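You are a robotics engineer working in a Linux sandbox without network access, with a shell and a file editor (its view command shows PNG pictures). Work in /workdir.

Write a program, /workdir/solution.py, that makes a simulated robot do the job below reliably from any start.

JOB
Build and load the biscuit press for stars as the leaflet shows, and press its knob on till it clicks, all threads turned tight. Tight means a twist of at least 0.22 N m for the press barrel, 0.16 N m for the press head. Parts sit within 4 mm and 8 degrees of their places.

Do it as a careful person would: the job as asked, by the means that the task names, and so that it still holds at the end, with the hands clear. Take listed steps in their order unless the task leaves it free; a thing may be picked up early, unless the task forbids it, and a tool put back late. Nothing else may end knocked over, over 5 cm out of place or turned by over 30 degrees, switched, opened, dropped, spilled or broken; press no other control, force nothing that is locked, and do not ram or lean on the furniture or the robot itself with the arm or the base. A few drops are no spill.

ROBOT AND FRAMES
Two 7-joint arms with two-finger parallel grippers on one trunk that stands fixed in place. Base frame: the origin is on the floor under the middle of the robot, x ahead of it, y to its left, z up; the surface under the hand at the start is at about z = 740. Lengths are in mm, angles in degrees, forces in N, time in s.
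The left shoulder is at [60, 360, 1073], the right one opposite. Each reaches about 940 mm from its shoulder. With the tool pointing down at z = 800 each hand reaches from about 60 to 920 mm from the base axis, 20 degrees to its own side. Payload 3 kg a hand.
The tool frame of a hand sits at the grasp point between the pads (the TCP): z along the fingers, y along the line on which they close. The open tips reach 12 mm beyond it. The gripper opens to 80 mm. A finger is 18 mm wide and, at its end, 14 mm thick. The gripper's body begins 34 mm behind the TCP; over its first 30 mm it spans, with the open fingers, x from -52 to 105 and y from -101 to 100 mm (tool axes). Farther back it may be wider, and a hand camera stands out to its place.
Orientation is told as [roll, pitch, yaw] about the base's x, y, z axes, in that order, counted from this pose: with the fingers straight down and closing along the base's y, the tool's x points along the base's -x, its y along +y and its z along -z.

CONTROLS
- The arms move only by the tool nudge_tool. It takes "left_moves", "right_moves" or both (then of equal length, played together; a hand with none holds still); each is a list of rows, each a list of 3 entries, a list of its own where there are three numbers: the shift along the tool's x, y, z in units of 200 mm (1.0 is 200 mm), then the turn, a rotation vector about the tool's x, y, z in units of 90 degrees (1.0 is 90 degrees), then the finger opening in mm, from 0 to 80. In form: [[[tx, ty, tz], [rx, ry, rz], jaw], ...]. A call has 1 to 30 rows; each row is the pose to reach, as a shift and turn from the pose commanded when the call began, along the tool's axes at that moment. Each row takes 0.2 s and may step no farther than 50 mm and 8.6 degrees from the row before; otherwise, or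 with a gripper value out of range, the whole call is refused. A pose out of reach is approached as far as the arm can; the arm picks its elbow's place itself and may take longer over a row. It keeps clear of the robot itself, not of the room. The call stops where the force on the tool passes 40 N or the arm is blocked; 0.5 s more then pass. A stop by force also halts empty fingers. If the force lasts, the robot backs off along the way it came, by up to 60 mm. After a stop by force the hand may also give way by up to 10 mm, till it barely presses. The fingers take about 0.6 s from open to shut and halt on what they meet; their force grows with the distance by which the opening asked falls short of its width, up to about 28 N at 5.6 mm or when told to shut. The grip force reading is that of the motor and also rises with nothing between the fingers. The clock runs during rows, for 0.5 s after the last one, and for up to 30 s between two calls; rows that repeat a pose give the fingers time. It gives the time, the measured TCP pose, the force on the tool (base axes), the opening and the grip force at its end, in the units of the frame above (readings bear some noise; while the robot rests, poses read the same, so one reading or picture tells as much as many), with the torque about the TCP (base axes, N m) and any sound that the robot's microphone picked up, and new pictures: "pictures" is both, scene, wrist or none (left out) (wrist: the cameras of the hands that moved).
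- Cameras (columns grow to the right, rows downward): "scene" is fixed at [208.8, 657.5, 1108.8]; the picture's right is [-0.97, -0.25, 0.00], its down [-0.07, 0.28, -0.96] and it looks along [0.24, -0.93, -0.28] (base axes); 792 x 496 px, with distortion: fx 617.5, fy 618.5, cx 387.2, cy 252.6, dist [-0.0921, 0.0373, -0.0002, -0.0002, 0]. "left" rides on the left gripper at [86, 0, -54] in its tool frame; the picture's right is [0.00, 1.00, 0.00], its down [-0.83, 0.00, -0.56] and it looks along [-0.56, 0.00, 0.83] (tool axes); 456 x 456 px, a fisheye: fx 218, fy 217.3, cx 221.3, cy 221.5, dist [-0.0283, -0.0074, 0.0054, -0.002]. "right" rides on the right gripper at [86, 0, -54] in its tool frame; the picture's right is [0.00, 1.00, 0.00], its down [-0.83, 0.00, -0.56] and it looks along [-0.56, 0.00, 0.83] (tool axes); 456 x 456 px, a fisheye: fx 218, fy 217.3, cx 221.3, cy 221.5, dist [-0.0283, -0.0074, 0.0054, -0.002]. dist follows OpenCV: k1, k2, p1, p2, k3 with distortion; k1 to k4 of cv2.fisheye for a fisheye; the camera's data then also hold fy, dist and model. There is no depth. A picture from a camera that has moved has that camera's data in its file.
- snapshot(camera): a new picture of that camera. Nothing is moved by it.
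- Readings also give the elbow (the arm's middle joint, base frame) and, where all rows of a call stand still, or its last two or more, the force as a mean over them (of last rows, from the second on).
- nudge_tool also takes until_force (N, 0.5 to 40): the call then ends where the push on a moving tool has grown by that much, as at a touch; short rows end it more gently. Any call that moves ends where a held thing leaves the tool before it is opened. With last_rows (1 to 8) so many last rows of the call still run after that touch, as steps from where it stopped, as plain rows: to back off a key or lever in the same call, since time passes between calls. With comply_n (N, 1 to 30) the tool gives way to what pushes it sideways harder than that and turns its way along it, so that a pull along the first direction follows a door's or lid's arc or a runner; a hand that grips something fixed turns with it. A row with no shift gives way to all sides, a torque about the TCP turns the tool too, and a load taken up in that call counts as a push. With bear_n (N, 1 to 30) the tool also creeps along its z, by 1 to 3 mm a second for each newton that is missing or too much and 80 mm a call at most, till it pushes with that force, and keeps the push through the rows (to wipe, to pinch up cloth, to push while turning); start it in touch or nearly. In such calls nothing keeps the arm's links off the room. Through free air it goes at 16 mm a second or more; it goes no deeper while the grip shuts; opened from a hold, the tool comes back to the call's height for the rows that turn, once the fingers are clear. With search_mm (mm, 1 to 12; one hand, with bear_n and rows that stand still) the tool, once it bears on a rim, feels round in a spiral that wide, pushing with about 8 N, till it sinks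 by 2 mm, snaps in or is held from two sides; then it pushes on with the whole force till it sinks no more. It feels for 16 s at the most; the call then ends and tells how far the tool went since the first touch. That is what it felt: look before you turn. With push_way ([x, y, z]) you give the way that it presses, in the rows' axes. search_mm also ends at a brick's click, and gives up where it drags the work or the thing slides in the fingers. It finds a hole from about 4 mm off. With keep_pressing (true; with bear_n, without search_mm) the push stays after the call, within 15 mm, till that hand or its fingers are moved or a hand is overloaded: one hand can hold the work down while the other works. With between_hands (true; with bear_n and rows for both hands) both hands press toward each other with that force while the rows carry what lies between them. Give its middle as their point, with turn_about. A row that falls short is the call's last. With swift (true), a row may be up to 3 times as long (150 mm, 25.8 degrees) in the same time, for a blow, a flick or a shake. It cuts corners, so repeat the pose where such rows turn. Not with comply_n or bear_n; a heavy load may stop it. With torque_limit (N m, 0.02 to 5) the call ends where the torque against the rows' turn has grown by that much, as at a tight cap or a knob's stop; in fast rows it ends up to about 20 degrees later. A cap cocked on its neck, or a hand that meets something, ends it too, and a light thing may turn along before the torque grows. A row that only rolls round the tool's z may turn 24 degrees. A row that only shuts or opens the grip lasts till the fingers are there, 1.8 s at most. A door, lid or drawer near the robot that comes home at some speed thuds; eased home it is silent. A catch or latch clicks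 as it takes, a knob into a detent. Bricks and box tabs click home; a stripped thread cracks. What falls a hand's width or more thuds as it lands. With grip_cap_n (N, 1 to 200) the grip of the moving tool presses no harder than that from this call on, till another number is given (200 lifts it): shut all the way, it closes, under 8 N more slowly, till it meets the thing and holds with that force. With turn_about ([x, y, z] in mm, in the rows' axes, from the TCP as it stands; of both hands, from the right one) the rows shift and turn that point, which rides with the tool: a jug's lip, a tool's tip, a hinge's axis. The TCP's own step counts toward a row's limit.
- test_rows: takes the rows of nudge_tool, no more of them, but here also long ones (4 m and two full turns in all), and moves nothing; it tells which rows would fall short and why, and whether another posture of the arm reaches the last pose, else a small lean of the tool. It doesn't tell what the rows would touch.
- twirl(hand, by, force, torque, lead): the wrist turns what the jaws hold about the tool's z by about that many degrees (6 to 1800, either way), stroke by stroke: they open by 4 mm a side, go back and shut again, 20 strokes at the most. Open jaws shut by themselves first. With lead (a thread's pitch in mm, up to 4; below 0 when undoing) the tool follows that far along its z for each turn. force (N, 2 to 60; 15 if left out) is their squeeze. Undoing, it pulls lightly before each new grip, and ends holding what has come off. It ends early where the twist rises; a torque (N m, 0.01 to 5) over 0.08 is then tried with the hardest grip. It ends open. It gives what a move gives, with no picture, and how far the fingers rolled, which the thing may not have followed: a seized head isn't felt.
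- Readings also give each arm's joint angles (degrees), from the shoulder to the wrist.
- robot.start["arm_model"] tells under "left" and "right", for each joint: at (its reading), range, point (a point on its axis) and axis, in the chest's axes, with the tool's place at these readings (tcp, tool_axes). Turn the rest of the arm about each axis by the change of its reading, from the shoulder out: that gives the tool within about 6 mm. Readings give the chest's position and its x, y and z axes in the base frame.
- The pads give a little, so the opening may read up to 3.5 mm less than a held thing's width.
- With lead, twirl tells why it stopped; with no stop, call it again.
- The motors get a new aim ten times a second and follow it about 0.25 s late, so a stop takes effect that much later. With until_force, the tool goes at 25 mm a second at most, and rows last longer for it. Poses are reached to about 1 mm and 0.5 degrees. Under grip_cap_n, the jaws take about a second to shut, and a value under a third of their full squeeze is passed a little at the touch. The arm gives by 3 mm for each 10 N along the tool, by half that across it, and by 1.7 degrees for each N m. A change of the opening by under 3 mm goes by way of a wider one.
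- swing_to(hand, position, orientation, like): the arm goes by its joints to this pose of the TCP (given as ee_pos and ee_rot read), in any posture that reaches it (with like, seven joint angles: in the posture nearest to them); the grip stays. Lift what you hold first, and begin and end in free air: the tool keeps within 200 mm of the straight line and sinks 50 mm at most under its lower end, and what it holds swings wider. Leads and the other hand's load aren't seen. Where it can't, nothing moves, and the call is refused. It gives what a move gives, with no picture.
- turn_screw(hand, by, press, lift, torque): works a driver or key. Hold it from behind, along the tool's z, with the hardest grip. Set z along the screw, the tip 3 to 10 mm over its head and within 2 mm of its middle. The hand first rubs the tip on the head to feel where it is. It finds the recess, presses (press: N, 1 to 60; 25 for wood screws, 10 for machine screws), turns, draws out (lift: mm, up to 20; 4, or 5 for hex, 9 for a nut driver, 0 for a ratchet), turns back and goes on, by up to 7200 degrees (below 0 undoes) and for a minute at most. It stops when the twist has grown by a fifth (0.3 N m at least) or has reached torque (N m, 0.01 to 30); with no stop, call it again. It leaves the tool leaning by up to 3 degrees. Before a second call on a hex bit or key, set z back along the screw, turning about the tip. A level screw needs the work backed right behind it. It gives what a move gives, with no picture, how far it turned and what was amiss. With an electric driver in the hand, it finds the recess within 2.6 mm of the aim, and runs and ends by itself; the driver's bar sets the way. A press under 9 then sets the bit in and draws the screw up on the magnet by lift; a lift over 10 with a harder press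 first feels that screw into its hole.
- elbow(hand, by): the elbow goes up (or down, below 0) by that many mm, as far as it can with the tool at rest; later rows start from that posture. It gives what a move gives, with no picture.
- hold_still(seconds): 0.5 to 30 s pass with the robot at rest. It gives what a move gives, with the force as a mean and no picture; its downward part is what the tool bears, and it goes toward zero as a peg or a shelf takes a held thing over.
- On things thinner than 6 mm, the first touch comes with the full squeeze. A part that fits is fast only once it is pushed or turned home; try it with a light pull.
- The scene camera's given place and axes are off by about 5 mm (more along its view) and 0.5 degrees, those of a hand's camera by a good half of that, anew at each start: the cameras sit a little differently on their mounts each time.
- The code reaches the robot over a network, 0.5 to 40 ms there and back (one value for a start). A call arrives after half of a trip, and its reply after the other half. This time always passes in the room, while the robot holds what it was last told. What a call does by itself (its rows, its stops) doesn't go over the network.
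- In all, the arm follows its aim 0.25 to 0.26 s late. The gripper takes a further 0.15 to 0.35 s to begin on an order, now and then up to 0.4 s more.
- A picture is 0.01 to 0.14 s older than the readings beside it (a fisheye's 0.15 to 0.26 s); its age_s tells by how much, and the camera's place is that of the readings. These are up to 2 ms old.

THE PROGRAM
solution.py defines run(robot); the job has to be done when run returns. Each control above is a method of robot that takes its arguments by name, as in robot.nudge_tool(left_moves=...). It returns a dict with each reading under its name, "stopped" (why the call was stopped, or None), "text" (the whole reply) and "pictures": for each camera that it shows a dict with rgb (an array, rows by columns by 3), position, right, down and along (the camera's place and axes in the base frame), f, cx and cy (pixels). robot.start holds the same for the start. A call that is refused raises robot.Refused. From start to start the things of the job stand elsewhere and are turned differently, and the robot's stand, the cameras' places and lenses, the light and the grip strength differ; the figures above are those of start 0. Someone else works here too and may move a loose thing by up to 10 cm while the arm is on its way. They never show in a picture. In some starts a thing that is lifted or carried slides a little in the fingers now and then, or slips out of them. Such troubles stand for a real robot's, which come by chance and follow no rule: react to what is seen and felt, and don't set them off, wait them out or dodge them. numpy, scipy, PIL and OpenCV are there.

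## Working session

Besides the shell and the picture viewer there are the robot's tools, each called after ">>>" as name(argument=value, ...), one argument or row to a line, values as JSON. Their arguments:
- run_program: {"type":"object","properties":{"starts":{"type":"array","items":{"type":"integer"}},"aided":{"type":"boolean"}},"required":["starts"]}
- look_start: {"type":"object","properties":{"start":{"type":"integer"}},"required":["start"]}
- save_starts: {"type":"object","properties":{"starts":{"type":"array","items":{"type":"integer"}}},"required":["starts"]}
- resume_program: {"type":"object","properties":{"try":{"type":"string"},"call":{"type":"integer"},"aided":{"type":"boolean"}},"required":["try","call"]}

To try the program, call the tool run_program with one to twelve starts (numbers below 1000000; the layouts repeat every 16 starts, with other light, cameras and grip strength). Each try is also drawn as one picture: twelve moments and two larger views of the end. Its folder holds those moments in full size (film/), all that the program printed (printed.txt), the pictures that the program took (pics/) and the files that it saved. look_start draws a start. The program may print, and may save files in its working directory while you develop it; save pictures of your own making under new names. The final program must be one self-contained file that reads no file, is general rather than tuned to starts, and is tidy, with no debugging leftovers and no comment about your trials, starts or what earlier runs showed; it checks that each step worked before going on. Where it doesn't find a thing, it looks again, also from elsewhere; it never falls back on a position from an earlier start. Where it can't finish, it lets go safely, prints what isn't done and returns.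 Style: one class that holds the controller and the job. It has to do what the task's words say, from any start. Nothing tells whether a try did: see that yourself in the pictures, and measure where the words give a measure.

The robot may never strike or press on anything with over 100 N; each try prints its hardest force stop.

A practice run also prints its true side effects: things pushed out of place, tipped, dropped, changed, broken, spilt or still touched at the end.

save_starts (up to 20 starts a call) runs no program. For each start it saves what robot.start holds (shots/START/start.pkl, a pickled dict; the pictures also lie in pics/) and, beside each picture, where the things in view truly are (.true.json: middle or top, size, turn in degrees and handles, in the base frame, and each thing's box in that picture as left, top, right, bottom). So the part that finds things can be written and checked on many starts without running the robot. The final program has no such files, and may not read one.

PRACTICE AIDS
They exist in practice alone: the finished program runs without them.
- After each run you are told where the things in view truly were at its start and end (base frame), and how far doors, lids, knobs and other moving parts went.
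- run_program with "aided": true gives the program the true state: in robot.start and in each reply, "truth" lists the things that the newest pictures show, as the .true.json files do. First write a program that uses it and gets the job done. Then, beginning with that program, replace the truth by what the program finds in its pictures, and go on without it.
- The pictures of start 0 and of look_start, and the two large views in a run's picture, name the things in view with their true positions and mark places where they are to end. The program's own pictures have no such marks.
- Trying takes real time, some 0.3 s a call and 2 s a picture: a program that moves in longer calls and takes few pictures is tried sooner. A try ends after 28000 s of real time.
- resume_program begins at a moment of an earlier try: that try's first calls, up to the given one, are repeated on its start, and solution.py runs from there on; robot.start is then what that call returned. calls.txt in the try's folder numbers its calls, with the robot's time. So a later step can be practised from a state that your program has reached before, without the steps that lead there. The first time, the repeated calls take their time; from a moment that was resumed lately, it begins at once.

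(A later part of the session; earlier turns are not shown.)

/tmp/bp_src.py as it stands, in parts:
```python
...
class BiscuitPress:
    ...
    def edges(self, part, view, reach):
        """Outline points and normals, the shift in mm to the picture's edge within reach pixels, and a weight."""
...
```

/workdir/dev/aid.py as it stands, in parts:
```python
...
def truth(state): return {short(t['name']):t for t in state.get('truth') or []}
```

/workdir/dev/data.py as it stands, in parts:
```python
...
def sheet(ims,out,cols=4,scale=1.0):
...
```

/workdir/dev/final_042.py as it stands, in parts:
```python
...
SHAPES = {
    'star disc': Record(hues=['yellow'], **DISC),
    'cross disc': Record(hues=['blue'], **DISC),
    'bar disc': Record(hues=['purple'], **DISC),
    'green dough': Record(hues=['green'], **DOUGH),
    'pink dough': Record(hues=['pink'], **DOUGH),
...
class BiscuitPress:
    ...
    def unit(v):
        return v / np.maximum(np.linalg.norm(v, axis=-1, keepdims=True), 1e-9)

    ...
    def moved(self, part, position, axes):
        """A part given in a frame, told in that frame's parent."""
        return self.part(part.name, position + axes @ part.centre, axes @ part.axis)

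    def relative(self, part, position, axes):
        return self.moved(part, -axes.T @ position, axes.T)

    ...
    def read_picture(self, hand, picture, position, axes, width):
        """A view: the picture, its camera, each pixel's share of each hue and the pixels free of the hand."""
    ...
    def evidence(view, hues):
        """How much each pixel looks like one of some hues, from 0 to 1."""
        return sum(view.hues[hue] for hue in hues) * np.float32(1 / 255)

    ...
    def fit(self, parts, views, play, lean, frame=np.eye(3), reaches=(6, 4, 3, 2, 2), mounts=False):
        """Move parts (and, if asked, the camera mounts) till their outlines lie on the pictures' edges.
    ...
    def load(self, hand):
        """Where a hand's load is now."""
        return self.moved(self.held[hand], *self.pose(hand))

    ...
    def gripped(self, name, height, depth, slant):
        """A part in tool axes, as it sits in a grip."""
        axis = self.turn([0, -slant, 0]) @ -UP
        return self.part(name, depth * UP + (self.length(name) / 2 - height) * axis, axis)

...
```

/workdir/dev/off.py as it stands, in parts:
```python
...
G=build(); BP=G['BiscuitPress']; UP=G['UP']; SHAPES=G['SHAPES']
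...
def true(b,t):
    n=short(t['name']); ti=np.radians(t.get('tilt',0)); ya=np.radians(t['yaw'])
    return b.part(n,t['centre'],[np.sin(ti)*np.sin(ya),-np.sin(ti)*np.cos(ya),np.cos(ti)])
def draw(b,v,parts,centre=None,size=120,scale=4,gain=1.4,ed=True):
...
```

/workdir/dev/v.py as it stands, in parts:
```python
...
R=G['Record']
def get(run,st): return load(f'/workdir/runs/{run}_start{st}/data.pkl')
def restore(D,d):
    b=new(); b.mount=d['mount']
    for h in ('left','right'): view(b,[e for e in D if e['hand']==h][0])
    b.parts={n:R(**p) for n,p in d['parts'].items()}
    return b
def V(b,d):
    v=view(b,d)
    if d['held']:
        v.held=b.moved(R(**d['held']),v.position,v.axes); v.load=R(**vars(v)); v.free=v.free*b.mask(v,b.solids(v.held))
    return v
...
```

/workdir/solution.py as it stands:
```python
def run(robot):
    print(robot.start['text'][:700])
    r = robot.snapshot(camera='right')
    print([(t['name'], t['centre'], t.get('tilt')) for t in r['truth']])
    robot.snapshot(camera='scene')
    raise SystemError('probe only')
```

>>> resume_program(
  try="042_start307",
  call=114,
  aided=true,
)

```text
start 307: the program crashed; ended at 213 s after 2 calls; force stops 0; side effects: press barrel is still touched; picture: runs/044_start307/film.png
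truly, at the start (base frame, mm): nose ring middle [578.0, -29.0, 752.0], turned -163.0 degrees; star disc middle [391.0, 208.0, 761.0], turned 89.0 degrees; chilled green dough middle [536.0, 94.0, 760.0], turned 37.0 degrees; chilled pink dough middle [564.0, 390.0, 760.0], turned 98.0 degrees; press piston middle [417.0, -109.0, 788.0], turned 29.0 degrees; press barrel middle [598.0, -275.0, 805.0], turned 11.0 degrees; press head middle [449.0, -222.0, 763.0], turned 142.0 degrees; press knob middle [587.0, -76.0, 761.0], turned -167.0 degrees; parts board middle [488.0, -238.0, 745.0], turned -87.0 degrees; cross disc middle [481.0, 206.0, 761.0], turned 89.0 degrees; bar disc middle [571.0, 204.0, 761.0], turned 89.0 degrees; disc board middle [481.0, 248.0, 749.0], turned -91.0 degrees; press leaflet middle [767.0, 112.0, 873.0], turned -83.0 degrees
truly, at the end (base frame, mm): nose ring middle [575.0, -26.0, 752.0], turned -162.0 degrees; star disc middle [575.0, -26.0, 751.0], turned 150.0 degrees; chilled green dough middle [536.0, 94.0, 760.0], turned 37.0 degrees; chilled pink dough middle [564.0, 390.0, 760.0], turned 98.0 degrees; press piston middle [417.0, -109.0, 788.0], turned 29.0 degrees; press barrel middle [575.0, -21.0, 819.0], turned 31.0 degrees; press head middle [449.0, -222.0, 763.0], turned 142.0 degrees; press knob middle [587.0, -73.0, 760.0], turned -165.0 degrees; press leaflet middle [767.0, 112.0, 873.0], turned -83.0 degrees; bar disc middle [571.0, 204.0, 761.0], turned 89.0 degrees; parts board middle [488.0, -238.0, 745.0], turned -87.0 degrees; cross disc middle [481.0, 206.0, 761.0], turned 89.0 degrees; disc board middle [481.0, 248.0, 749.0], turned -91.0 degrees; folded blue t-shirt middle [642.0, 771.0, 771.0], turned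 -89.0 degrees
time: 212.9
left_ee_pos: [399.9, 520.5, 1060.0]
left_ee_rot: [0.0, 0.1, -0.1]
left_contact_force: [-0.1, 0.9, -0.3]
left_moment: [0.01, -0.03, 0.03]
left_width: 80.0
left_grasp_force: 0.1
left_joint angles: [-2.5, -31.9, -21.4, 149.6, -12.8, 61.2, -14.8]
left_elbow: [-43.6, 387.3, 1379.0]
right_ee_pos: [574.5, -20.5, 862.3]
right_ee_rot: [-0.2, 0.2, 30.2]
right_contact_force: [-0.6, -0.5, 0.9]
right_moment: [0.05, -0.01, -0.02]
right_width: 49.9
right_grasp_force: 30.6
right_joint angles: [19.3, 28.9, 14.6, 112.3, -11.2, 40.4, 10.6]
right_elbow: [262.8, -267.0, 1312.0]
right joints allow a turn about the tool's z of: [150.0, -250.0]
chest position: [-0.1, 0.1, 1073.1]
chest axes: [[1.0, 0.0,
[('nose ring', [575.0, -26.0, 752.0], 0), ('star disc', [575.0, -26.0, 751.0], 0), ('chilled green dough', [536.0, 94.0, 760.0], 0), ('chilled pink dough', [564.0, 390.0, 760.0], 0), ('press piston', [417.0, -109.0, 788.0], 0), ('press barrel', [575.0, -21.0, 819.0], 0), ('press head', [449.0, -222.0, 763.0], 0), ('press knob', [587.0, -73.0, 760.0], 135), ('press leaflet', [767.0, 112.0, 873.0], 0), ('bar disc', [571.0, 204.0, 761.0], 0), ('parts board', [488.0, -238.0, 745.0], 0), ('cross disc', [481.0, 206.0, 761.0], 0), ('disc board', [481.0, 248.0, 749.0], 0), ('folded blue t-shirt', [642.0, 771.0, 771.0], 0)]
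Traceback (most recent call last):
  File "solution.py", line 6, in run
    raise SystemError('probe only')
SystemError: probe only
```

>>> resume_program(
  try="042_start307",
  call=121,
  aided=true,
)

```text
start 307: the program crashed; ended at 218 s after 2 calls; force stops 0; side effects: press barrel is still touched; picture: runs/045_start307/film.png
truly, at the start (base frame, mm): nose ring middle [578.0, -29.0, 752.0], turned -163.0 degrees; star disc middle [391.0, 208.0, 761.0], turned 89.0 degrees; chilled green dough middle [536.0, 94.0, 760.0], turned 37.0 degrees; chilled pink dough middle [564.0, 390.0, 760.0], turned 98.0 degrees; press piston middle [417.0, -109.0, 788.0], turned 29.0 degrees; press barrel middle [598.0, -275.0, 805.0], turned 11.0 degrees; press head middle [449.0, -222.0, 763.0], turned 142.0 degrees; press knob middle [587.0, -76.0, 761.0], turned -167.0 degrees; parts board middle [488.0, -238.0, 745.0], turned -87.0 degrees; cross disc middle [481.0, 206.0, 761.0], turned 89.0 degrees; bar disc middle [571.0, 204.0, 761.0], turned 89.0 degrees; disc board middle [481.0, 248.0, 749.0], turned -91.0 degrees; press leaflet middle [767.0, 112.0, 873.0], turned -83.0 degrees
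truly, at the end (base frame, mm): nose ring middle [578.0, -27.0, 752.0], turned -163.0 degrees; star disc middle [578.0, -28.0, 751.0], turned 149.0 degrees; chilled green dough middle [536.0, 94.0, 760.0], turned 37.0 degrees; chilled pink dough middle [564.0, 390.0, 760.0], turned 98.0 degrees; press piston middle [417.0, -109.0, 788.0], turned 29.0 degrees; press barrel middle [578.0, -28.0, 815.0], turned 31.0 degrees; press head middle [449.0, -222.0, 763.0], turned 142.0 degrees; press knob middle [600.0, -102.0, 757.0], turned -174.0 degrees; press leaflet middle [767.0, 112.0, 873.0], turned -83.0 degrees; bar disc middle [571.0, 204.0, 761.0], turned 89.0 degrees; parts board middle [488.0, -238.0, 745.0], turned -87.0 degrees; cross disc middle [481.0, 206.0, 761.0], turned 89.0 degrees; disc board middle [481.0, 248.0, 749.0], turned -91.0 degrees; folded blue t-shirt middle [642.0, 771.0, 771.0], turned -89.0 degrees
time: 218.2
left_ee_pos: [400.0, 520.5, 1060.0]
left_ee_rot: [0.0, 0.1, -0.1]
left_contact_force: [-0.1, 0.9, -0.3]
left_moment: [0.01, -0.03, 0.03]
left_width: 80.0
left_grasp_force: 0.1
left_joint angles: [-2.5, -31.9, -21.4, 149.6, -12.8, 61.2, -14.8]
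left_elbow: [-43.6, 387.3, 1379.0]
right_ee_pos: [577.5, -27.8, 858.2]
right_ee_rot: [0.1, -0.4, 30.1]
right_contact_force: [-0.4, -0.3, -0.2]
right_moment: [0.04, -0.05, -0.01]
right_width: 49.9
right_grasp_force: 30.6
right_joint angles: [18.5, 28.9, 14.5, 113.1, -10.9, 38.9, 9.8]
right_elbow: [264.8, -270.0, 1312.0]
right joints allow a turn about the tool's z of: [150.0, -250.0]
chest position: [-0.1, 0.1, 1073.1]
chest axes: [[1.0, 0.0,
[('nose ring', [578.0, -27.0, 752.0], 0), ('star disc', [578.0, -28.0, 751.0], 0), ('chilled green dough', [536.0, 94.0, 760.0], 0), ('chilled pink dough', [564.0, 390.0, 760.0], 0), ('press piston', [417.0, -109.0, 788.0], 0), ('press barrel', [578.0, -28.0, 815.0], 0), ('press head', [449.0, -222.0, 763.0], 0), ('press knob', [600.0, -102.0, 757.0], 69), ('press leaflet', [767.0, 112.0, 873.0], 0), ('bar disc', [571.0, 204.0, 761.0], 0), ('parts board', [488.0, -238.0, 745.0], 0), ('cross disc', [481.0, 206.0, 761.0], 0), ('disc board', [481.0, 248.0, 749.0], 0), ('folded blue t-shirt', [642.0, 771.0, 771.0], 0)]
Traceback (most recent call last):
  File "solution.py", line 6, in run
    raise SystemError('probe only')
SystemError: probe only
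```

```bash
cd /workdir; cp dev/final_042.py solution.py; cd dev; cat > a.py <<'E'
from v import *
import json
from PIL import Image
from itertools import product
np.set_printoptions(precision=1)
def pic(run,st,name):
    f='/workdir/runs/%s_start%s/pics/%s'%(run,st,name); return dict(json.load(open(f+'.json')),rgb=np.array(Image.open(f+'.png').convert('RGB')))
def pose(p):
    fr=np.array([p[k] for k in ('right','down','along')]).T
    T=np.array([[0,1,0],[-.829,0,-.559],[-.559,0,.829]]).T
    ax=fr@T.T; return np.array(p['position'])-ax@G['CAMERA'],ax
ims=[]
for st,name,part,w in (('307','136_right','barrel',49.9),('309','529_right','knob',34.8)):
    D=get('043',st); b=restore(D,D[-1]); p=pic('042',st,name); pos,ax=pose(p); print(pos,ax)
    v=b.read_picture('right',p,pos,ax,w); load=b.gripped(part,*SHAPES[part].grips[0],0); fits=[]
    down = b.unit(-ax[2] * [1, 0, 1])
    for aside, sunk in [*product(np.arange(-7.5, 8, 2.5), repeat=2), *product((-2.5, 0, 2.5), np.arange(10, 23, 2.5))]:
        guess = b.part(load.name, load.centre + np.cross([0, aside, 0], down) + sunk * down, load.axis)
        seen = b.fit([b.moved(guess, pos, ax)], [v], (0.6, 0.4, 0.6), 0.5, ax, (4, 3, 2))[0]
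        slid = b.relative(seen, pos, ax)
        fits.append((seen.match - 0.03 * min(np.linalg.norm(slid.centre - load.centre), 4), slid.centre-load.centre,seen))
    fits.sort(key=lambda f:-f[0])
    for f in fits[:12]: print('%.2f %.2f'%(f[0],f[2].match),f[1])
    ims+=[draw(b,v,[b.moved(load,pos,ax)],size=228 if part=='barrel' else 114,scale=2 if part=='barrel' else 4,gain=2),draw(b,v,[fits[0][2]],size=228 if part=='barrel' else 114,scale=2 if part=='barrel' else 4,gain=2),np.dstack([(255*b.evidence(v,SHAPES[part].hues)).astype(np.uint8)]*3)]
sheet(ims,'/tmp/o.png',3)
E
python3 a.py
```

```text
[638.5   8.8 890.3] [[-0.9 -0.5  0. ]
 [-0.5  0.9  0. ]
 [-0.   0.  -1. ]]
0.32 0.33 [-0.3 -0.1 -0.1]
0.26 0.31 [-1.4 -0.   0.4]
0.25 0.32 [ 0.2 -0.1 -2.4]
0.23 0.30 [-0.9 -0.1 -1.9]
0.23 0.29 [-0.8 -0.   2. ]
0.23 0.26 [ 1.  -0.1 -0.6]
0.22 0.34 [ 2.3 -0.1 -7.5]
0.22 0.32 [ 1.3 -0.2 -2.9]
0.21 0.33 [ 0.7 -0.1 -4.7]
0.21 0.33 [ 1.8 -0.1 -5.2]
0.20 0.29 [-1.9  0.   2.5]
0.18 0.30 [ 1.2 -0.1 -7. ]
[608.6 -31.6 983.8] [[-0.9 -0.5 -0. ]
 [-0.5  0.9  0. ]
 [ 0.   0.  -1. ]]
0.16 0.28 [ 0.7  0.1 10.8]
0.16 0.28 [-0.2  0.1 12.2]
0.13 0.25 [-2.4 -0.  15.1]
0.12 0.24 [ 2.3  0.2 10. ]
0.07 0.19 [-2.2 -0.1 12.8]
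0.07 0.19 [3.  0.2 7.9]
0.07 0.19 [-2.9 -0.  17.1]
0.06 0.18 [5.3 0.2 5.2]
0.05 0.17 [ 1.4  0.2 11.4]
0.04 0.16 [4.4 0.1 7.1]
0.03 0.15 [-0.7  0.1 14.5]
0.03 0.15 [7.6 0.1 2.6]
```

View /tmp/o.png

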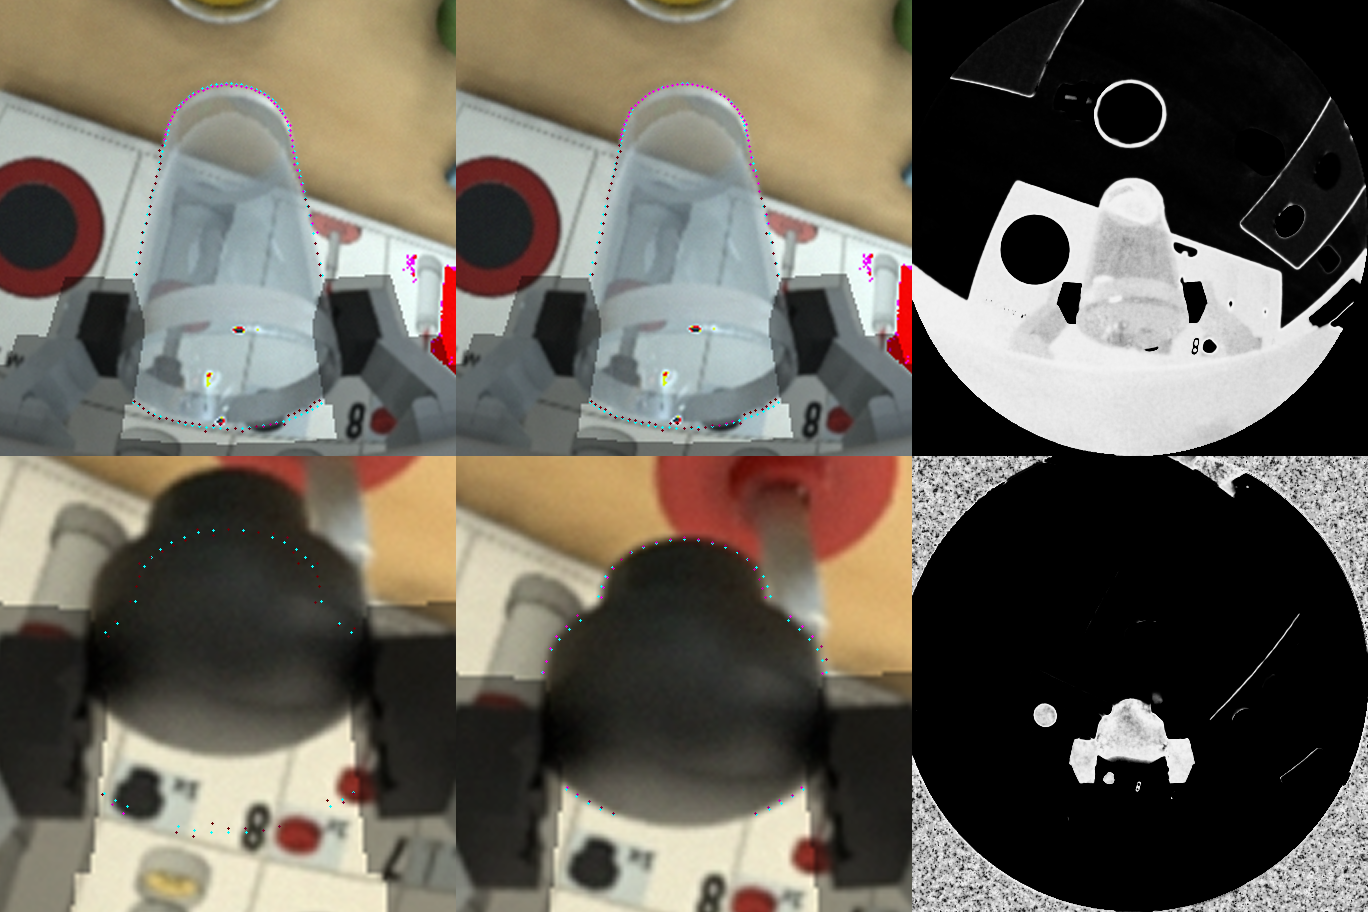

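```bash
cd /workdir; cat > solution.py <<'E'
import numpy as np
def run(robot):
    for s in (1, 3, 6):
        f = np.array([robot.hold_still(seconds=s)['right_contact_force'] for _ in range(8)])
        print(s, f[:, 2], f.mean(0).round(2), f.std(0).round(2))
    for k in range(4):
        robot.nudge_tool(right_moves=[[[0, 0, -0.02], [0, 0, 0], 0]])
        print('up', [robot.hold_still(seconds=3)['right_contact_force'][2] for _ in range(3)])
    raise SystemError('probe only')
E
cd dev; cat > k1.py <<'E'
from v import *
from itertools import product
from multiprocessing import Pool
def job(f):
    run,st=f.split('/')[-2].split('_start'); out=[]
    try: D=get(run,st)
    except Exception: return out
    if not D or not D[0].get('truth') or not [e for e in D if e['hand']=='right']: return out
    for d in D:
        if not d['tag'].endswith('check_load') or not d['held']: continue
        b=restore(D,d); v=V(b,d); load=R(**d['held'])
        n={'body':'ring'}.get(load.name,load.name)
        if n not in v.truth: continue
        t=true(b,v.truth[n])
        if load.name=='body': t=b.part('body',t.centre+50*t.axis,t.axis)
        t=b.relative(t,v.position,v.axes); down=b.unit(-v.axes[2]*[1,0,1]); fits=[]
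        for aside, sunk in [*product(np.arange(-7.5, 8, 2.5), repeat=2), *product((-2.5, 0, 2.5), np.arange(10, 23, 2.5))]:
            guess = b.part(load.name, load.centre + np.cross([0, aside, 0], down) + sunk * down, load.axis)
            seen = b.fit([b.moved(guess, v.position, v.axes)], [v.load], (0.6, 0.4, 0.6), 0.5, v.axes, (4, 3, 2))[0]
            fits.append((seen.match,*(b.relative(seen, v.position, v.axes).centre-load.centre)))
        out.append(dict(run=run,st=st,n=d['n'],name=load.name,true=t.centre-load.centre,down=down,fits=np.array(fits),tag=d['tag']))
    return out
if __name__=='__main__':
    fs=[f for f in sorted(glob.glob('/workdir/runs/0[2-4]*/data.pkl')) if int(f.split('/')[-2][:3])>=26]
    cv2.setNumThreads(1)
    with Pool(4) as p: O=sum(p.map(job,fs,1),[])
    pickle.dump(O,open('/tmp/loads.pkl','wb')); print(len(O))
E
nproc; (OMP_NUM_THREADS=1 timeout 1500 python3 k1.py > /tmp/k1.out 2>&1 &)
```

```text
2
```

>>> resume_program(
  try="042_start307",
  call=111,
)

```text
start 307: the program crashed; ended at 344 s after 40 calls; force stops 0; side effects: press barrel is still touched; picture: runs/046_start307/film.png
truly, at the start (base frame, mm): nose ring middle [578.0, -29.0, 752.0], turned -163.0 degrees; star disc middle [391.0, 208.0, 761.0], turned 89.0 degrees; chilled green dough middle [536.0, 94.0, 760.0], turned 37.0 degrees; chilled pink dough middle [564.0, 390.0, 760.0], turned 98.0 degrees; press piston middle [417.0, -109.0, 788.0], turned 29.0 degrees; press barrel middle [598.0, -275.0, 805.0], turned 11.0 degrees; press head middle [449.0, -222.0, 763.0], turned 142.0 degrees; press knob middle [587.0, -76.0, 761.0], turned -167.0 degrees; parts board middle [488.0, -238.0, 745.0], turned -87.0 degrees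; cross disc middle [481.0, 206.0, 761.0], turned 89.0 degrees; bar disc middle [571.0, 204.0, 761.0], turned 89.0 degrees; disc board middle [481.0, 248.0, 749.0], turned -91.0 degrees; press leaflet middle [767.0, 112.0, 873.0], turned -83.0 degrees
truly, at the end (base frame, mm): nose ring middle [578.0, -29.0, 752.0], turned -163.0 degrees; star disc middle [578.0, -30.0, 751.0], turned 149.0 degrees; chilled green dough middle [536.0, 94.0, 760.0], turned 37.0 degrees; chilled pink dough middle [564.0, 390.0, 760.0], turned 98.0 degrees; press piston middle [417.0, -109.0, 788.0], turned 29.0 degrees; press barrel middle [579.0, -27.0, 857.0], turned 31.0 degrees; press head middle [449.0, -222.0, 763.0], turned 142.0 degrees; press knob middle [587.0, -76.0, 761.0], turned -167.0 degrees; press leaflet middle [767.0, 112.0, 873.0], turned -83.0 degrees; bar disc middle [571.0, 204.0, 761.0], turned 89.0 degrees; parts board middle [488.0, -238.0, 745.0], turned -87.0 degrees; cross disc middle [481.0, 206.0, 761.0], turned 89.0 degrees; disc board middle [481.0, 248.0, 749.0], turned -91.0 degrees; folded blue t-shirt middle [642.0, 771.0, 771.0], turned -89.0 degrees
1 [-0.5 -0.2 -0.1 -0.6 -0.3 -1.  -0.7 -0.5] [ 0.01  0.19 -0.49] [0.42 0.17 0.27]
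3 [-0.5 -0.5  0.2 -1.1 -0.6 -0.4 -0.1 -2. ] [-0.06  0.29 -0.62] [0.35 0.33 0.63]
6 [ 0.  -1.3 -1.4 -1.1 -1.1 -0.2  0.1 -0.5] [-0.09 -0.12 -0.69] [0.6  0.36 0.57]
up [-1.0, -0.3, -0.9]
up [-1.2, -0.1, -0.2]
up [-0.2, -0.7, -0.6]
up [-0.8, -1.0, -1.5]
Traceback (most recent call last):
  File "solution.py", line 9, in run
    raise SystemError('probe only')
SystemError: probe only
```

>>> resume_program(
  try="042_start307",
  call=122,
)

```text
start 307: the program crashed; ended at 356 s after 40 calls; force stops 0; side effects: press barrel is still touched; picture: runs/047_start307/film.png
truly, at the start (base frame, mm): nose ring middle [578.0, -29.0, 752.0], turned -163.0 degrees; star disc middle [391.0, 208.0, 761.0], turned 89.0 degrees; chilled green dough middle [536.0, 94.0, 760.0], turned 37.0 degrees; chilled pink dough middle [564.0, 390.0, 760.0], turned 98.0 degrees; press piston middle [417.0, -109.0, 788.0], turned 29.0 degrees; press barrel middle [598.0, -275.0, 805.0], turned 11.0 degrees; press head middle [449.0, -222.0, 763.0], turned 142.0 degrees; press knob middle [587.0, -76.0, 761.0], turned -167.0 degrees; parts board middle [488.0, -238.0, 745.0], turned -87.0 degrees; cross disc middle [481.0, 206.0, 761.0], turned 89.0 degrees; bar disc middle [571.0, 204.0, 761.0], turned 89.0 degrees; disc board middle [481.0, 248.0, 749.0], turned -91.0 degrees; press leaflet middle [767.0, 112.0, 873.0], turned -83.0 degrees
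truly, at the end (base frame, mm): nose ring middle [578.0, -28.0, 770.0], turned -163.0 degrees; star disc middle [578.0, -29.0, 769.0], turned 149.0 degrees; chilled green dough middle [536.0, 94.0, 760.0], turned 37.0 degrees; chilled pink dough middle [564.0, 390.0, 760.0], turned 98.0 degrees; press piston middle [417.0, -109.0, 788.0], turned 29.0 degrees; press barrel middle [579.0, -28.0, 833.0], turned 31.0 degrees; press head middle [449.0, -222.0, 763.0], turned 142.0 degrees; press knob middle [600.0, -102.0, 757.0], turned -174.0 degrees; press leaflet middle [767.0, 112.0, 873.0], turned -83.0 degrees; bar disc middle [571.0, 204.0, 761.0], turned 89.0 degrees; parts board middle [488.0, -238.0, 745.0], turned -87.0 degrees; cross disc middle [481.0, 206.0, 761.0], turned 89.0 degrees; disc board middle [481.0, 248.0, 749.0], turned -91.0 degrees; folded blue t-shirt middle [642.0, 771.0, 771.0], turned -89.0 degrees
1 [-1.6 -0.8 -0.7 -1.2 -0.9 -1.6 -1.3 -1.1] [ 0.12  0.16 -1.15] [0.36 0.17 0.32]
3 [-1.1 -1.1 -0.4 -1.7 -1.2 -1.  -0.8 -2.6] [-0.06  0.29 -1.24] [0.35 0.33 0.62]
6 [-0.6 -1.9 -2.  -1.7 -1.7 -0.8 -0.5 -1.1] [-0.09 -0.12 -1.29] [0.6  0.36 0.57]
up [-1.6, -0.8, -1.5]
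up [-1.7, -1.1, -0.8]
up [-1.3, -1.4, -1.6]
up [-1.4, -2.5, -0.7]
Traceback (most recent call last):
  File "solution.py", line 9, in run
    raise SystemError('probe only')
SystemError: probe only
```

```bash
cd /workdir; cp dev/final_042.py solution.py; cat /tmp/k1.out; ps aux | grep k1.py | head -3; ls runs/0[2-4]*/data.pkl | wc -l
```

```text
840
agent    12507  0.0  0.0   4320  2656 ?        S    12:31   0:00 grep k1.py
89
```

```bash
cd /workdir/dev; cat > k2.py <<'E'
import pickle,numpy as np,collections
np.set_printoptions(precision=1,suppress=True,linewidth=200)
O=pickle.load(open('/tmp/loads.pkl','rb'))
O=list({(o['st'],o['name'],tuple(o['true'].round(1))):o for o in O}.values()); print(len(O))
def rule(o,thr,cap=4,k=0.03,up=0):
    f=o['fits']; d=np.linalg.norm(f[:,1:],axis=1); s=f[:,0]-k*np.minimum(d,cap)-up*np.maximum(-f[:,1:]@o['down']-2,0); i=s.argmax()
    return (f[i,1:] if s[i]>thr else np.zeros(3)),s[i],f[i,0]
print('true slides')
for o in O:
    if np.linalg.norm(o['true'])>3.5:
        e,s,m=rule(o,-1); print(o['run'],o['st'],o['n'],o['name'],'down%.1f'%(o['true']@o['down']),o['true'],'est',e,'s%.2f m%.2f'%(s,m))
print('wrong without slide')
for o in O:
    e,s,m=rule(o,-1)
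    if np.linalg.norm(o['true'])<=3.5 and np.linalg.norm(e-o['true'])>3: print(o['run'],o['st'],o['n'],o['name'],o['true'],'est',e,'s%.2f m%.2f'%(s,m))
for thr in (0.19,0.15,0.12,0.1,0.05,-1):
  for up in (0,0.03):
    E=np.array([np.linalg.norm(rule(o,thr,up=up)[0]-o['true']) for o in O]); print(thr,up,E.mean().round(2),(E>2).sum(),(E>3).sum(),(E>5).sum())
for n in sorted({o['name'] for o in O}): print(n,np.percentile([100*rule(o,-1)[1] for o in O if o['name']==n],[0,5,25,50,90]))
E
python3 k2.py
```

```text
840
true slides
028 5 101 barrel down18.1 [ 1.   1.3 18.1] est [ 0.4  1.  15.1] s0.27 m0.39
028 5 107 barrel down9.9 [-5.8  0.1  9.9] est [-5.5 -0.3 -7.6] s0.16 m0.28
028 7 76 star disc down2.5 [-5.4  0.5  2.5] est [-2.   0.2  1. ] s0.67 m0.73
028 7 180 body down18.1 [ 0.8  1.8 18.1] est [ 0.5  1.4 17.3] s0.38 m0.50
028 7 203 body down18.3 [ 1.6 -0.2 18.3] est [ 1.8  0.2 17.2] s0.41 m0.53
028 7 209 body down17.6 [ 0.4  0.6 17.6] est [ 1.8 -0.6 17.6] s0.38 m0.50
028 7 215 body down16.7 [ 2.1 -0.9 16.7] est [ 2.8 -0.7 17.6] s0.40 m0.52
028 7 221 body down14.0 [ 2.4 -0.4 14. ] est [ 3.1 -0.6 14.4] s0.34 m0.46
033 10 92 star disc down1.9 [-3.  -0.1  1.9] est [-0.2 -0.5 -0.1] s0.33 m0.35
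033 11 365 head down3.4 [-1.3  0.5  3.5] est [0.  0.4 4.2] s0.59 m0.71
033 5 191 body down-1.0 [ 3.5 -0.1 -1. ] est [ 3.  -0.9 -1.7] s0.41 m0.52
033 5 331 piston down29.9 [-2.7 -2.7 29.9] est [ 8.  -0.4  7.6] s0.04 m0.16
033 5 335 piston down29.3 [-1.8 -3.1 29.3] est [ 0. -0.  0.] s0.04 m0.04
033 5 465 head down8.5 [-6.8  0.4  5.2] est [-1.7 -0.4 -0.8] s0.47 m0.53
033 5 479 head down8.1 [-5.5  0.3  5.9] est [-0.2 -0.3  0.2] s0.52 m0.53
033 5 533 head down7.8 [-5.4  1.   5.6] est [-0.1  0.3  0.1] s0.55 m0.56
033 5 622 head down8.3 [-5.6  1.1  6.1] est [0.4 1.  0.3] s0.54 m0.57
033 5 648 head down8.1 [-6.6  0.   4.9] est [-0.3 -0.8 -1.1] s0.53 m0.58
033 5 660 head down8.2 [-5.9  0.5  5.7] est [-0.  -0.1 -0.1] s0.59 m0.60
033 5 715 head down7.9 [-5.5  1.1  5.7] est [-0.2  0.2 -0.1] s0.58 m0.59
033 5 799 head down0.1 [-6.1  0.4  6.3] est [0.1 0.3 1. ] s0.41 m0.44
033 5 829 head down7.9 [-6.4 -0.1  4.7] est [-0.7 -0.6 -1.4] s0.53 m0.58
033 5 841 head down8.0 [-5.7  1.3  5.6] est [ 0.1  0.2 -0.2] s0.59 m0.60
033 5 891 head down8.3 [-5.7  0.7  6. ] est [ 0.1 -0.1  0. ] s0.59 m0.59
033 7 87 star disc down2.1 [-3.8 -0.5  2.1] est [ 0.3 -0.3  0.3] s0.69 m0.70
035 135 130 star disc down1.5 [ 4.4 -0.4  1.5] est [2.9 0.2 1.2] s0.64 m0.73
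035 139 646 knob down-4.0 [ 3.4 -1.  -2.9] est [0.2 0.  0. ] s0.18 m0.19
036 166 364 body down-0.6 [ 3.8  0.7 -0.6] est [ 2.2  0.3 -1. ] s0.38 m0.45
036 167 349 pink dough down7.3 [1.4 0.1 7.3] est [ 0.3 -0.   8. ] s0.61 m0.73
036 174 362 body down20.7 [ 0.6  0.1 20.7] est [-0.2 -0.8 20. ] s0.40 m0.52
040 192 578 body down-12.7 [12.8  0.4  4. ] est [-0. -0. -0.] s0.07 m0.07
040 199 201 body down15.4 [ 2.8 -0.1 15.4] est [ 4.3  0.7 13.2] s0.33 m0.45
040 199 239 body down-0.4 [-3.4 -1.2 -0.4] est [-0.4  0.  -1. ] s0.42 m0.45
040 199 410 head down5.3 [-3.   0.5  4.5] est [-3.7  1.5  3.7] s0.60 m0.72
043 309 384 head down1.1 [ 1.1 -0.1 -8.4] est [-0.3 -0.3 -0.8] s0.29 m0.31
043 309 404 head down8.2 [1.4 0.6 8.2] est [ 1.8  0.4 -0.3] s0.60 m0.66
043 309 479 head down3.7 [-1.6  0.3  3.6] est [-2.9  1.   3.3] s0.59 m0.71
wrong without slide
028 1 187 body [ 1.6 -1.3 -0.7] est [ 4.2 -0.1 -2. ] s0.35 m0.47
028 1 212 body [-2.5 -0.9  1.7] est [ 0.1 -0.2  0.2] s0.49 m0.49
033 10 79 star disc [-0.9  0.2 -0.2] est [ 2.2  0.2 -2.6] s0.56 m0.67
033 14 142 barrel [ 1.3 -0.2 -0.2] est [-0.4 -0.   2.4] s0.43 m0.51
033 14 409 head [ 0.7 -0.6  0. ] est [-0.7  1.   2.5] s0.60 m0.68
033 7 75 star disc [-2.8 -0.5  0.7] est [-0.3  0.4 -0.9] s0.55 m0.58
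035 129 359 piston [-2.9 -0.9  0.3] est [-6.9 -0.6  3.5] s0.31 m0.43
035 129 390 piston [ 0.8 -1.1 -1.2] est [-2.7  0.3 -0.1] s0.36 m0.44
035 131 132 star disc [ 1.4 -0.4  0.3] est [ 4.9  0.6 -2.5] s0.26 m0.38
035 131 1173 piston [-1.   0.7  0. ] est [-2.7  1.4  3.4] s0.31 m0.43
035 133 975 knob [ 0.5 -0.3 -0.6] est [-6.3 -0.3  4.1] s0.07 m0.19
035 134 626 head [-0.4  1.3  0.3] est [-6.   0.4  8.9] s0.15 m0.27
035 135 368 green dough [ 1.8  0.7 -0.3] est [-1.1  0.8  1.1] s0.64 m0.70
035 136 632 knob [ 0.8 -0.4 -0. ] est [-5.1  0.4  6. ] s0.17 m0.29
035 139 642 knob [-0.3  0.2  1. ] est [-3.9  0.4  3.4] s0.17 m0.29
036 160 74 star disc [ 0.8 -0.2  0.4] est [ 2.8 -0.7 -2.4] s0.24 m0.35
036 165 233 body [-1.7 -2.4  0.2] est [ 0.4 -0.  -2. ] s0.43 m0.49
036 166 179 barrel [1.2 0.2 2.9] est [ 0.1 -0.   0. ] s0.10 m0.11
036 167 78 star disc [-0.7 -0.2  0.1] est [ 2.9  0.4 -2.3] s0.67 m0.78
036 168 266 body [-2.5 -0.1  0.4] est [0.8 0.4 0.7] s0.39 m0.43
037 176 298 green dough [ 1.2  0.7 -1.2] est [-2.8  1.1 -0.4] s0.23 m0.32
038 177 105 star disc [-1.1 -0.3  0.1] est [ 1.8  0.3 -1.1] s0.48 m0.55
038 179 366 piston [ 2.7 -0.2 -0.7] est [0.4 0.3 2.2] s0.20 m0.26
038 181 141 barrel [-0.6  1.   0.5] est [-1.4  0.9 -5.6] s0.13 m0.25
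038 182 350 body [-1.6  0.9  0.9] est [ 0.2 -0.6 -1.7] s0.38 m0.43
038 182 368 body [-2.2  1.5  1.8] est [-0.4 -0.2 -0.3] s0.43 m0.44
038 185 665 knob [-3.   0.3 -0.3] est [-0.1  0.1 -2.7] s0.05 m0.13
038 185 677 knob [-3.4  0.3 -0.3] est [ 0.1 -0.  -2.4] s0.07 m0.15
040 195 288 body [-1.2  0.  -1.2] est [ 1.7 -0.4 -2.2] s0.51 m0.59
040 199 518 piston [-0.5 -0.6 -0.8] est [-3.8  0.8  0.8] s0.22 m0.34
041 205 72 star disc [0.4 0.5 0.1] est [ 3.1  0.3 -1.8] s0.53 m0.64
041 205 381 piston [ 1.1 -0.1 -0.5] est [-0.5  0.7  2.2] s0.39 m0.46
0.19 0 1.67 160 52 18
0.19 0.03 1.67 162 52 18
0.15 0 1.71 165 55 20
0.15 0.03 1.71 166 55 20
0.12 0 1.72 165 55 21
0.12 0.03 1.71 166 55 20
0.1 0 1.72 165 55 21
0.1 0.03 1.71 166 55 20
0.05 0 1.74 170 55 22
0.05 0.03 1.73 169 55 21
-1 0 1.73 170 55 22
-1 0.03 1.72 169 55 21
barrel [ 6.4 14.7 26.7 34.3 49.1]
body [ 7.1 35.1 43.  47.8 55. ]
green dough [22.7 48.6 62.2 66.2 72.9]
head [10.7 36.2 53.9 60.  67.4]
knob [ 3.8  6.5 11.4 17.7 49.1]
pink dough [46.8 53.1 58.4 62.8 69.6]
piston [ 2.3  4.7 20.9 28.9 52.5]
star disc [24.1 27.5 37.8 45.9 63.8]
```

```bash
cd /workdir/dev; cat > a.py <<'E'
from v import *
O=pickle.load(open('/tmp/loads.pkl','rb'))
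K=[o for o in O if o['name']=='knob']; print(len(K))
ims=[]
for o in [o for o in K if (o['run'],o['st'],o['n']) in (('035','136',632),('035','139',642),('035','133',975))]+K[::len(K)//3][:3]:
    D=get(o['run'],o['st']); d=[d for d in D if d['n']==o['n']][0]; b=restore(D,d); v=V(b,d)
    p=b.fit([v.held],[v.load],(0.6,0.4,0.6),0.5,v.axes,(4,3,2))[0]; print(o['run'],o['st'],p.match,len(b.edges(p,v.load,2).weight))
    ims.append(draw(b,v.load,[v.held],size=152,scale=3,gain=1.6))
    w=R(**vars(v.load)); w.picture=dict(v.picture,rgb=np.dstack([v.hues['dark']]*3)); ims.append(draw(b,w,[v.held],size=152,scale=3,gain=1))
sheet(ims,'/tmp/o.png',4)
E
python3 a.py
```

```text
155
035 133 0.0487262929840545 45
035 136 0.14559039590431214 46
035 139 0.17763061203474165 62
028 1 0.06192255147871809 39
034 96 0.17472632899441906 38
035 134 0.041658346909762965 38
```

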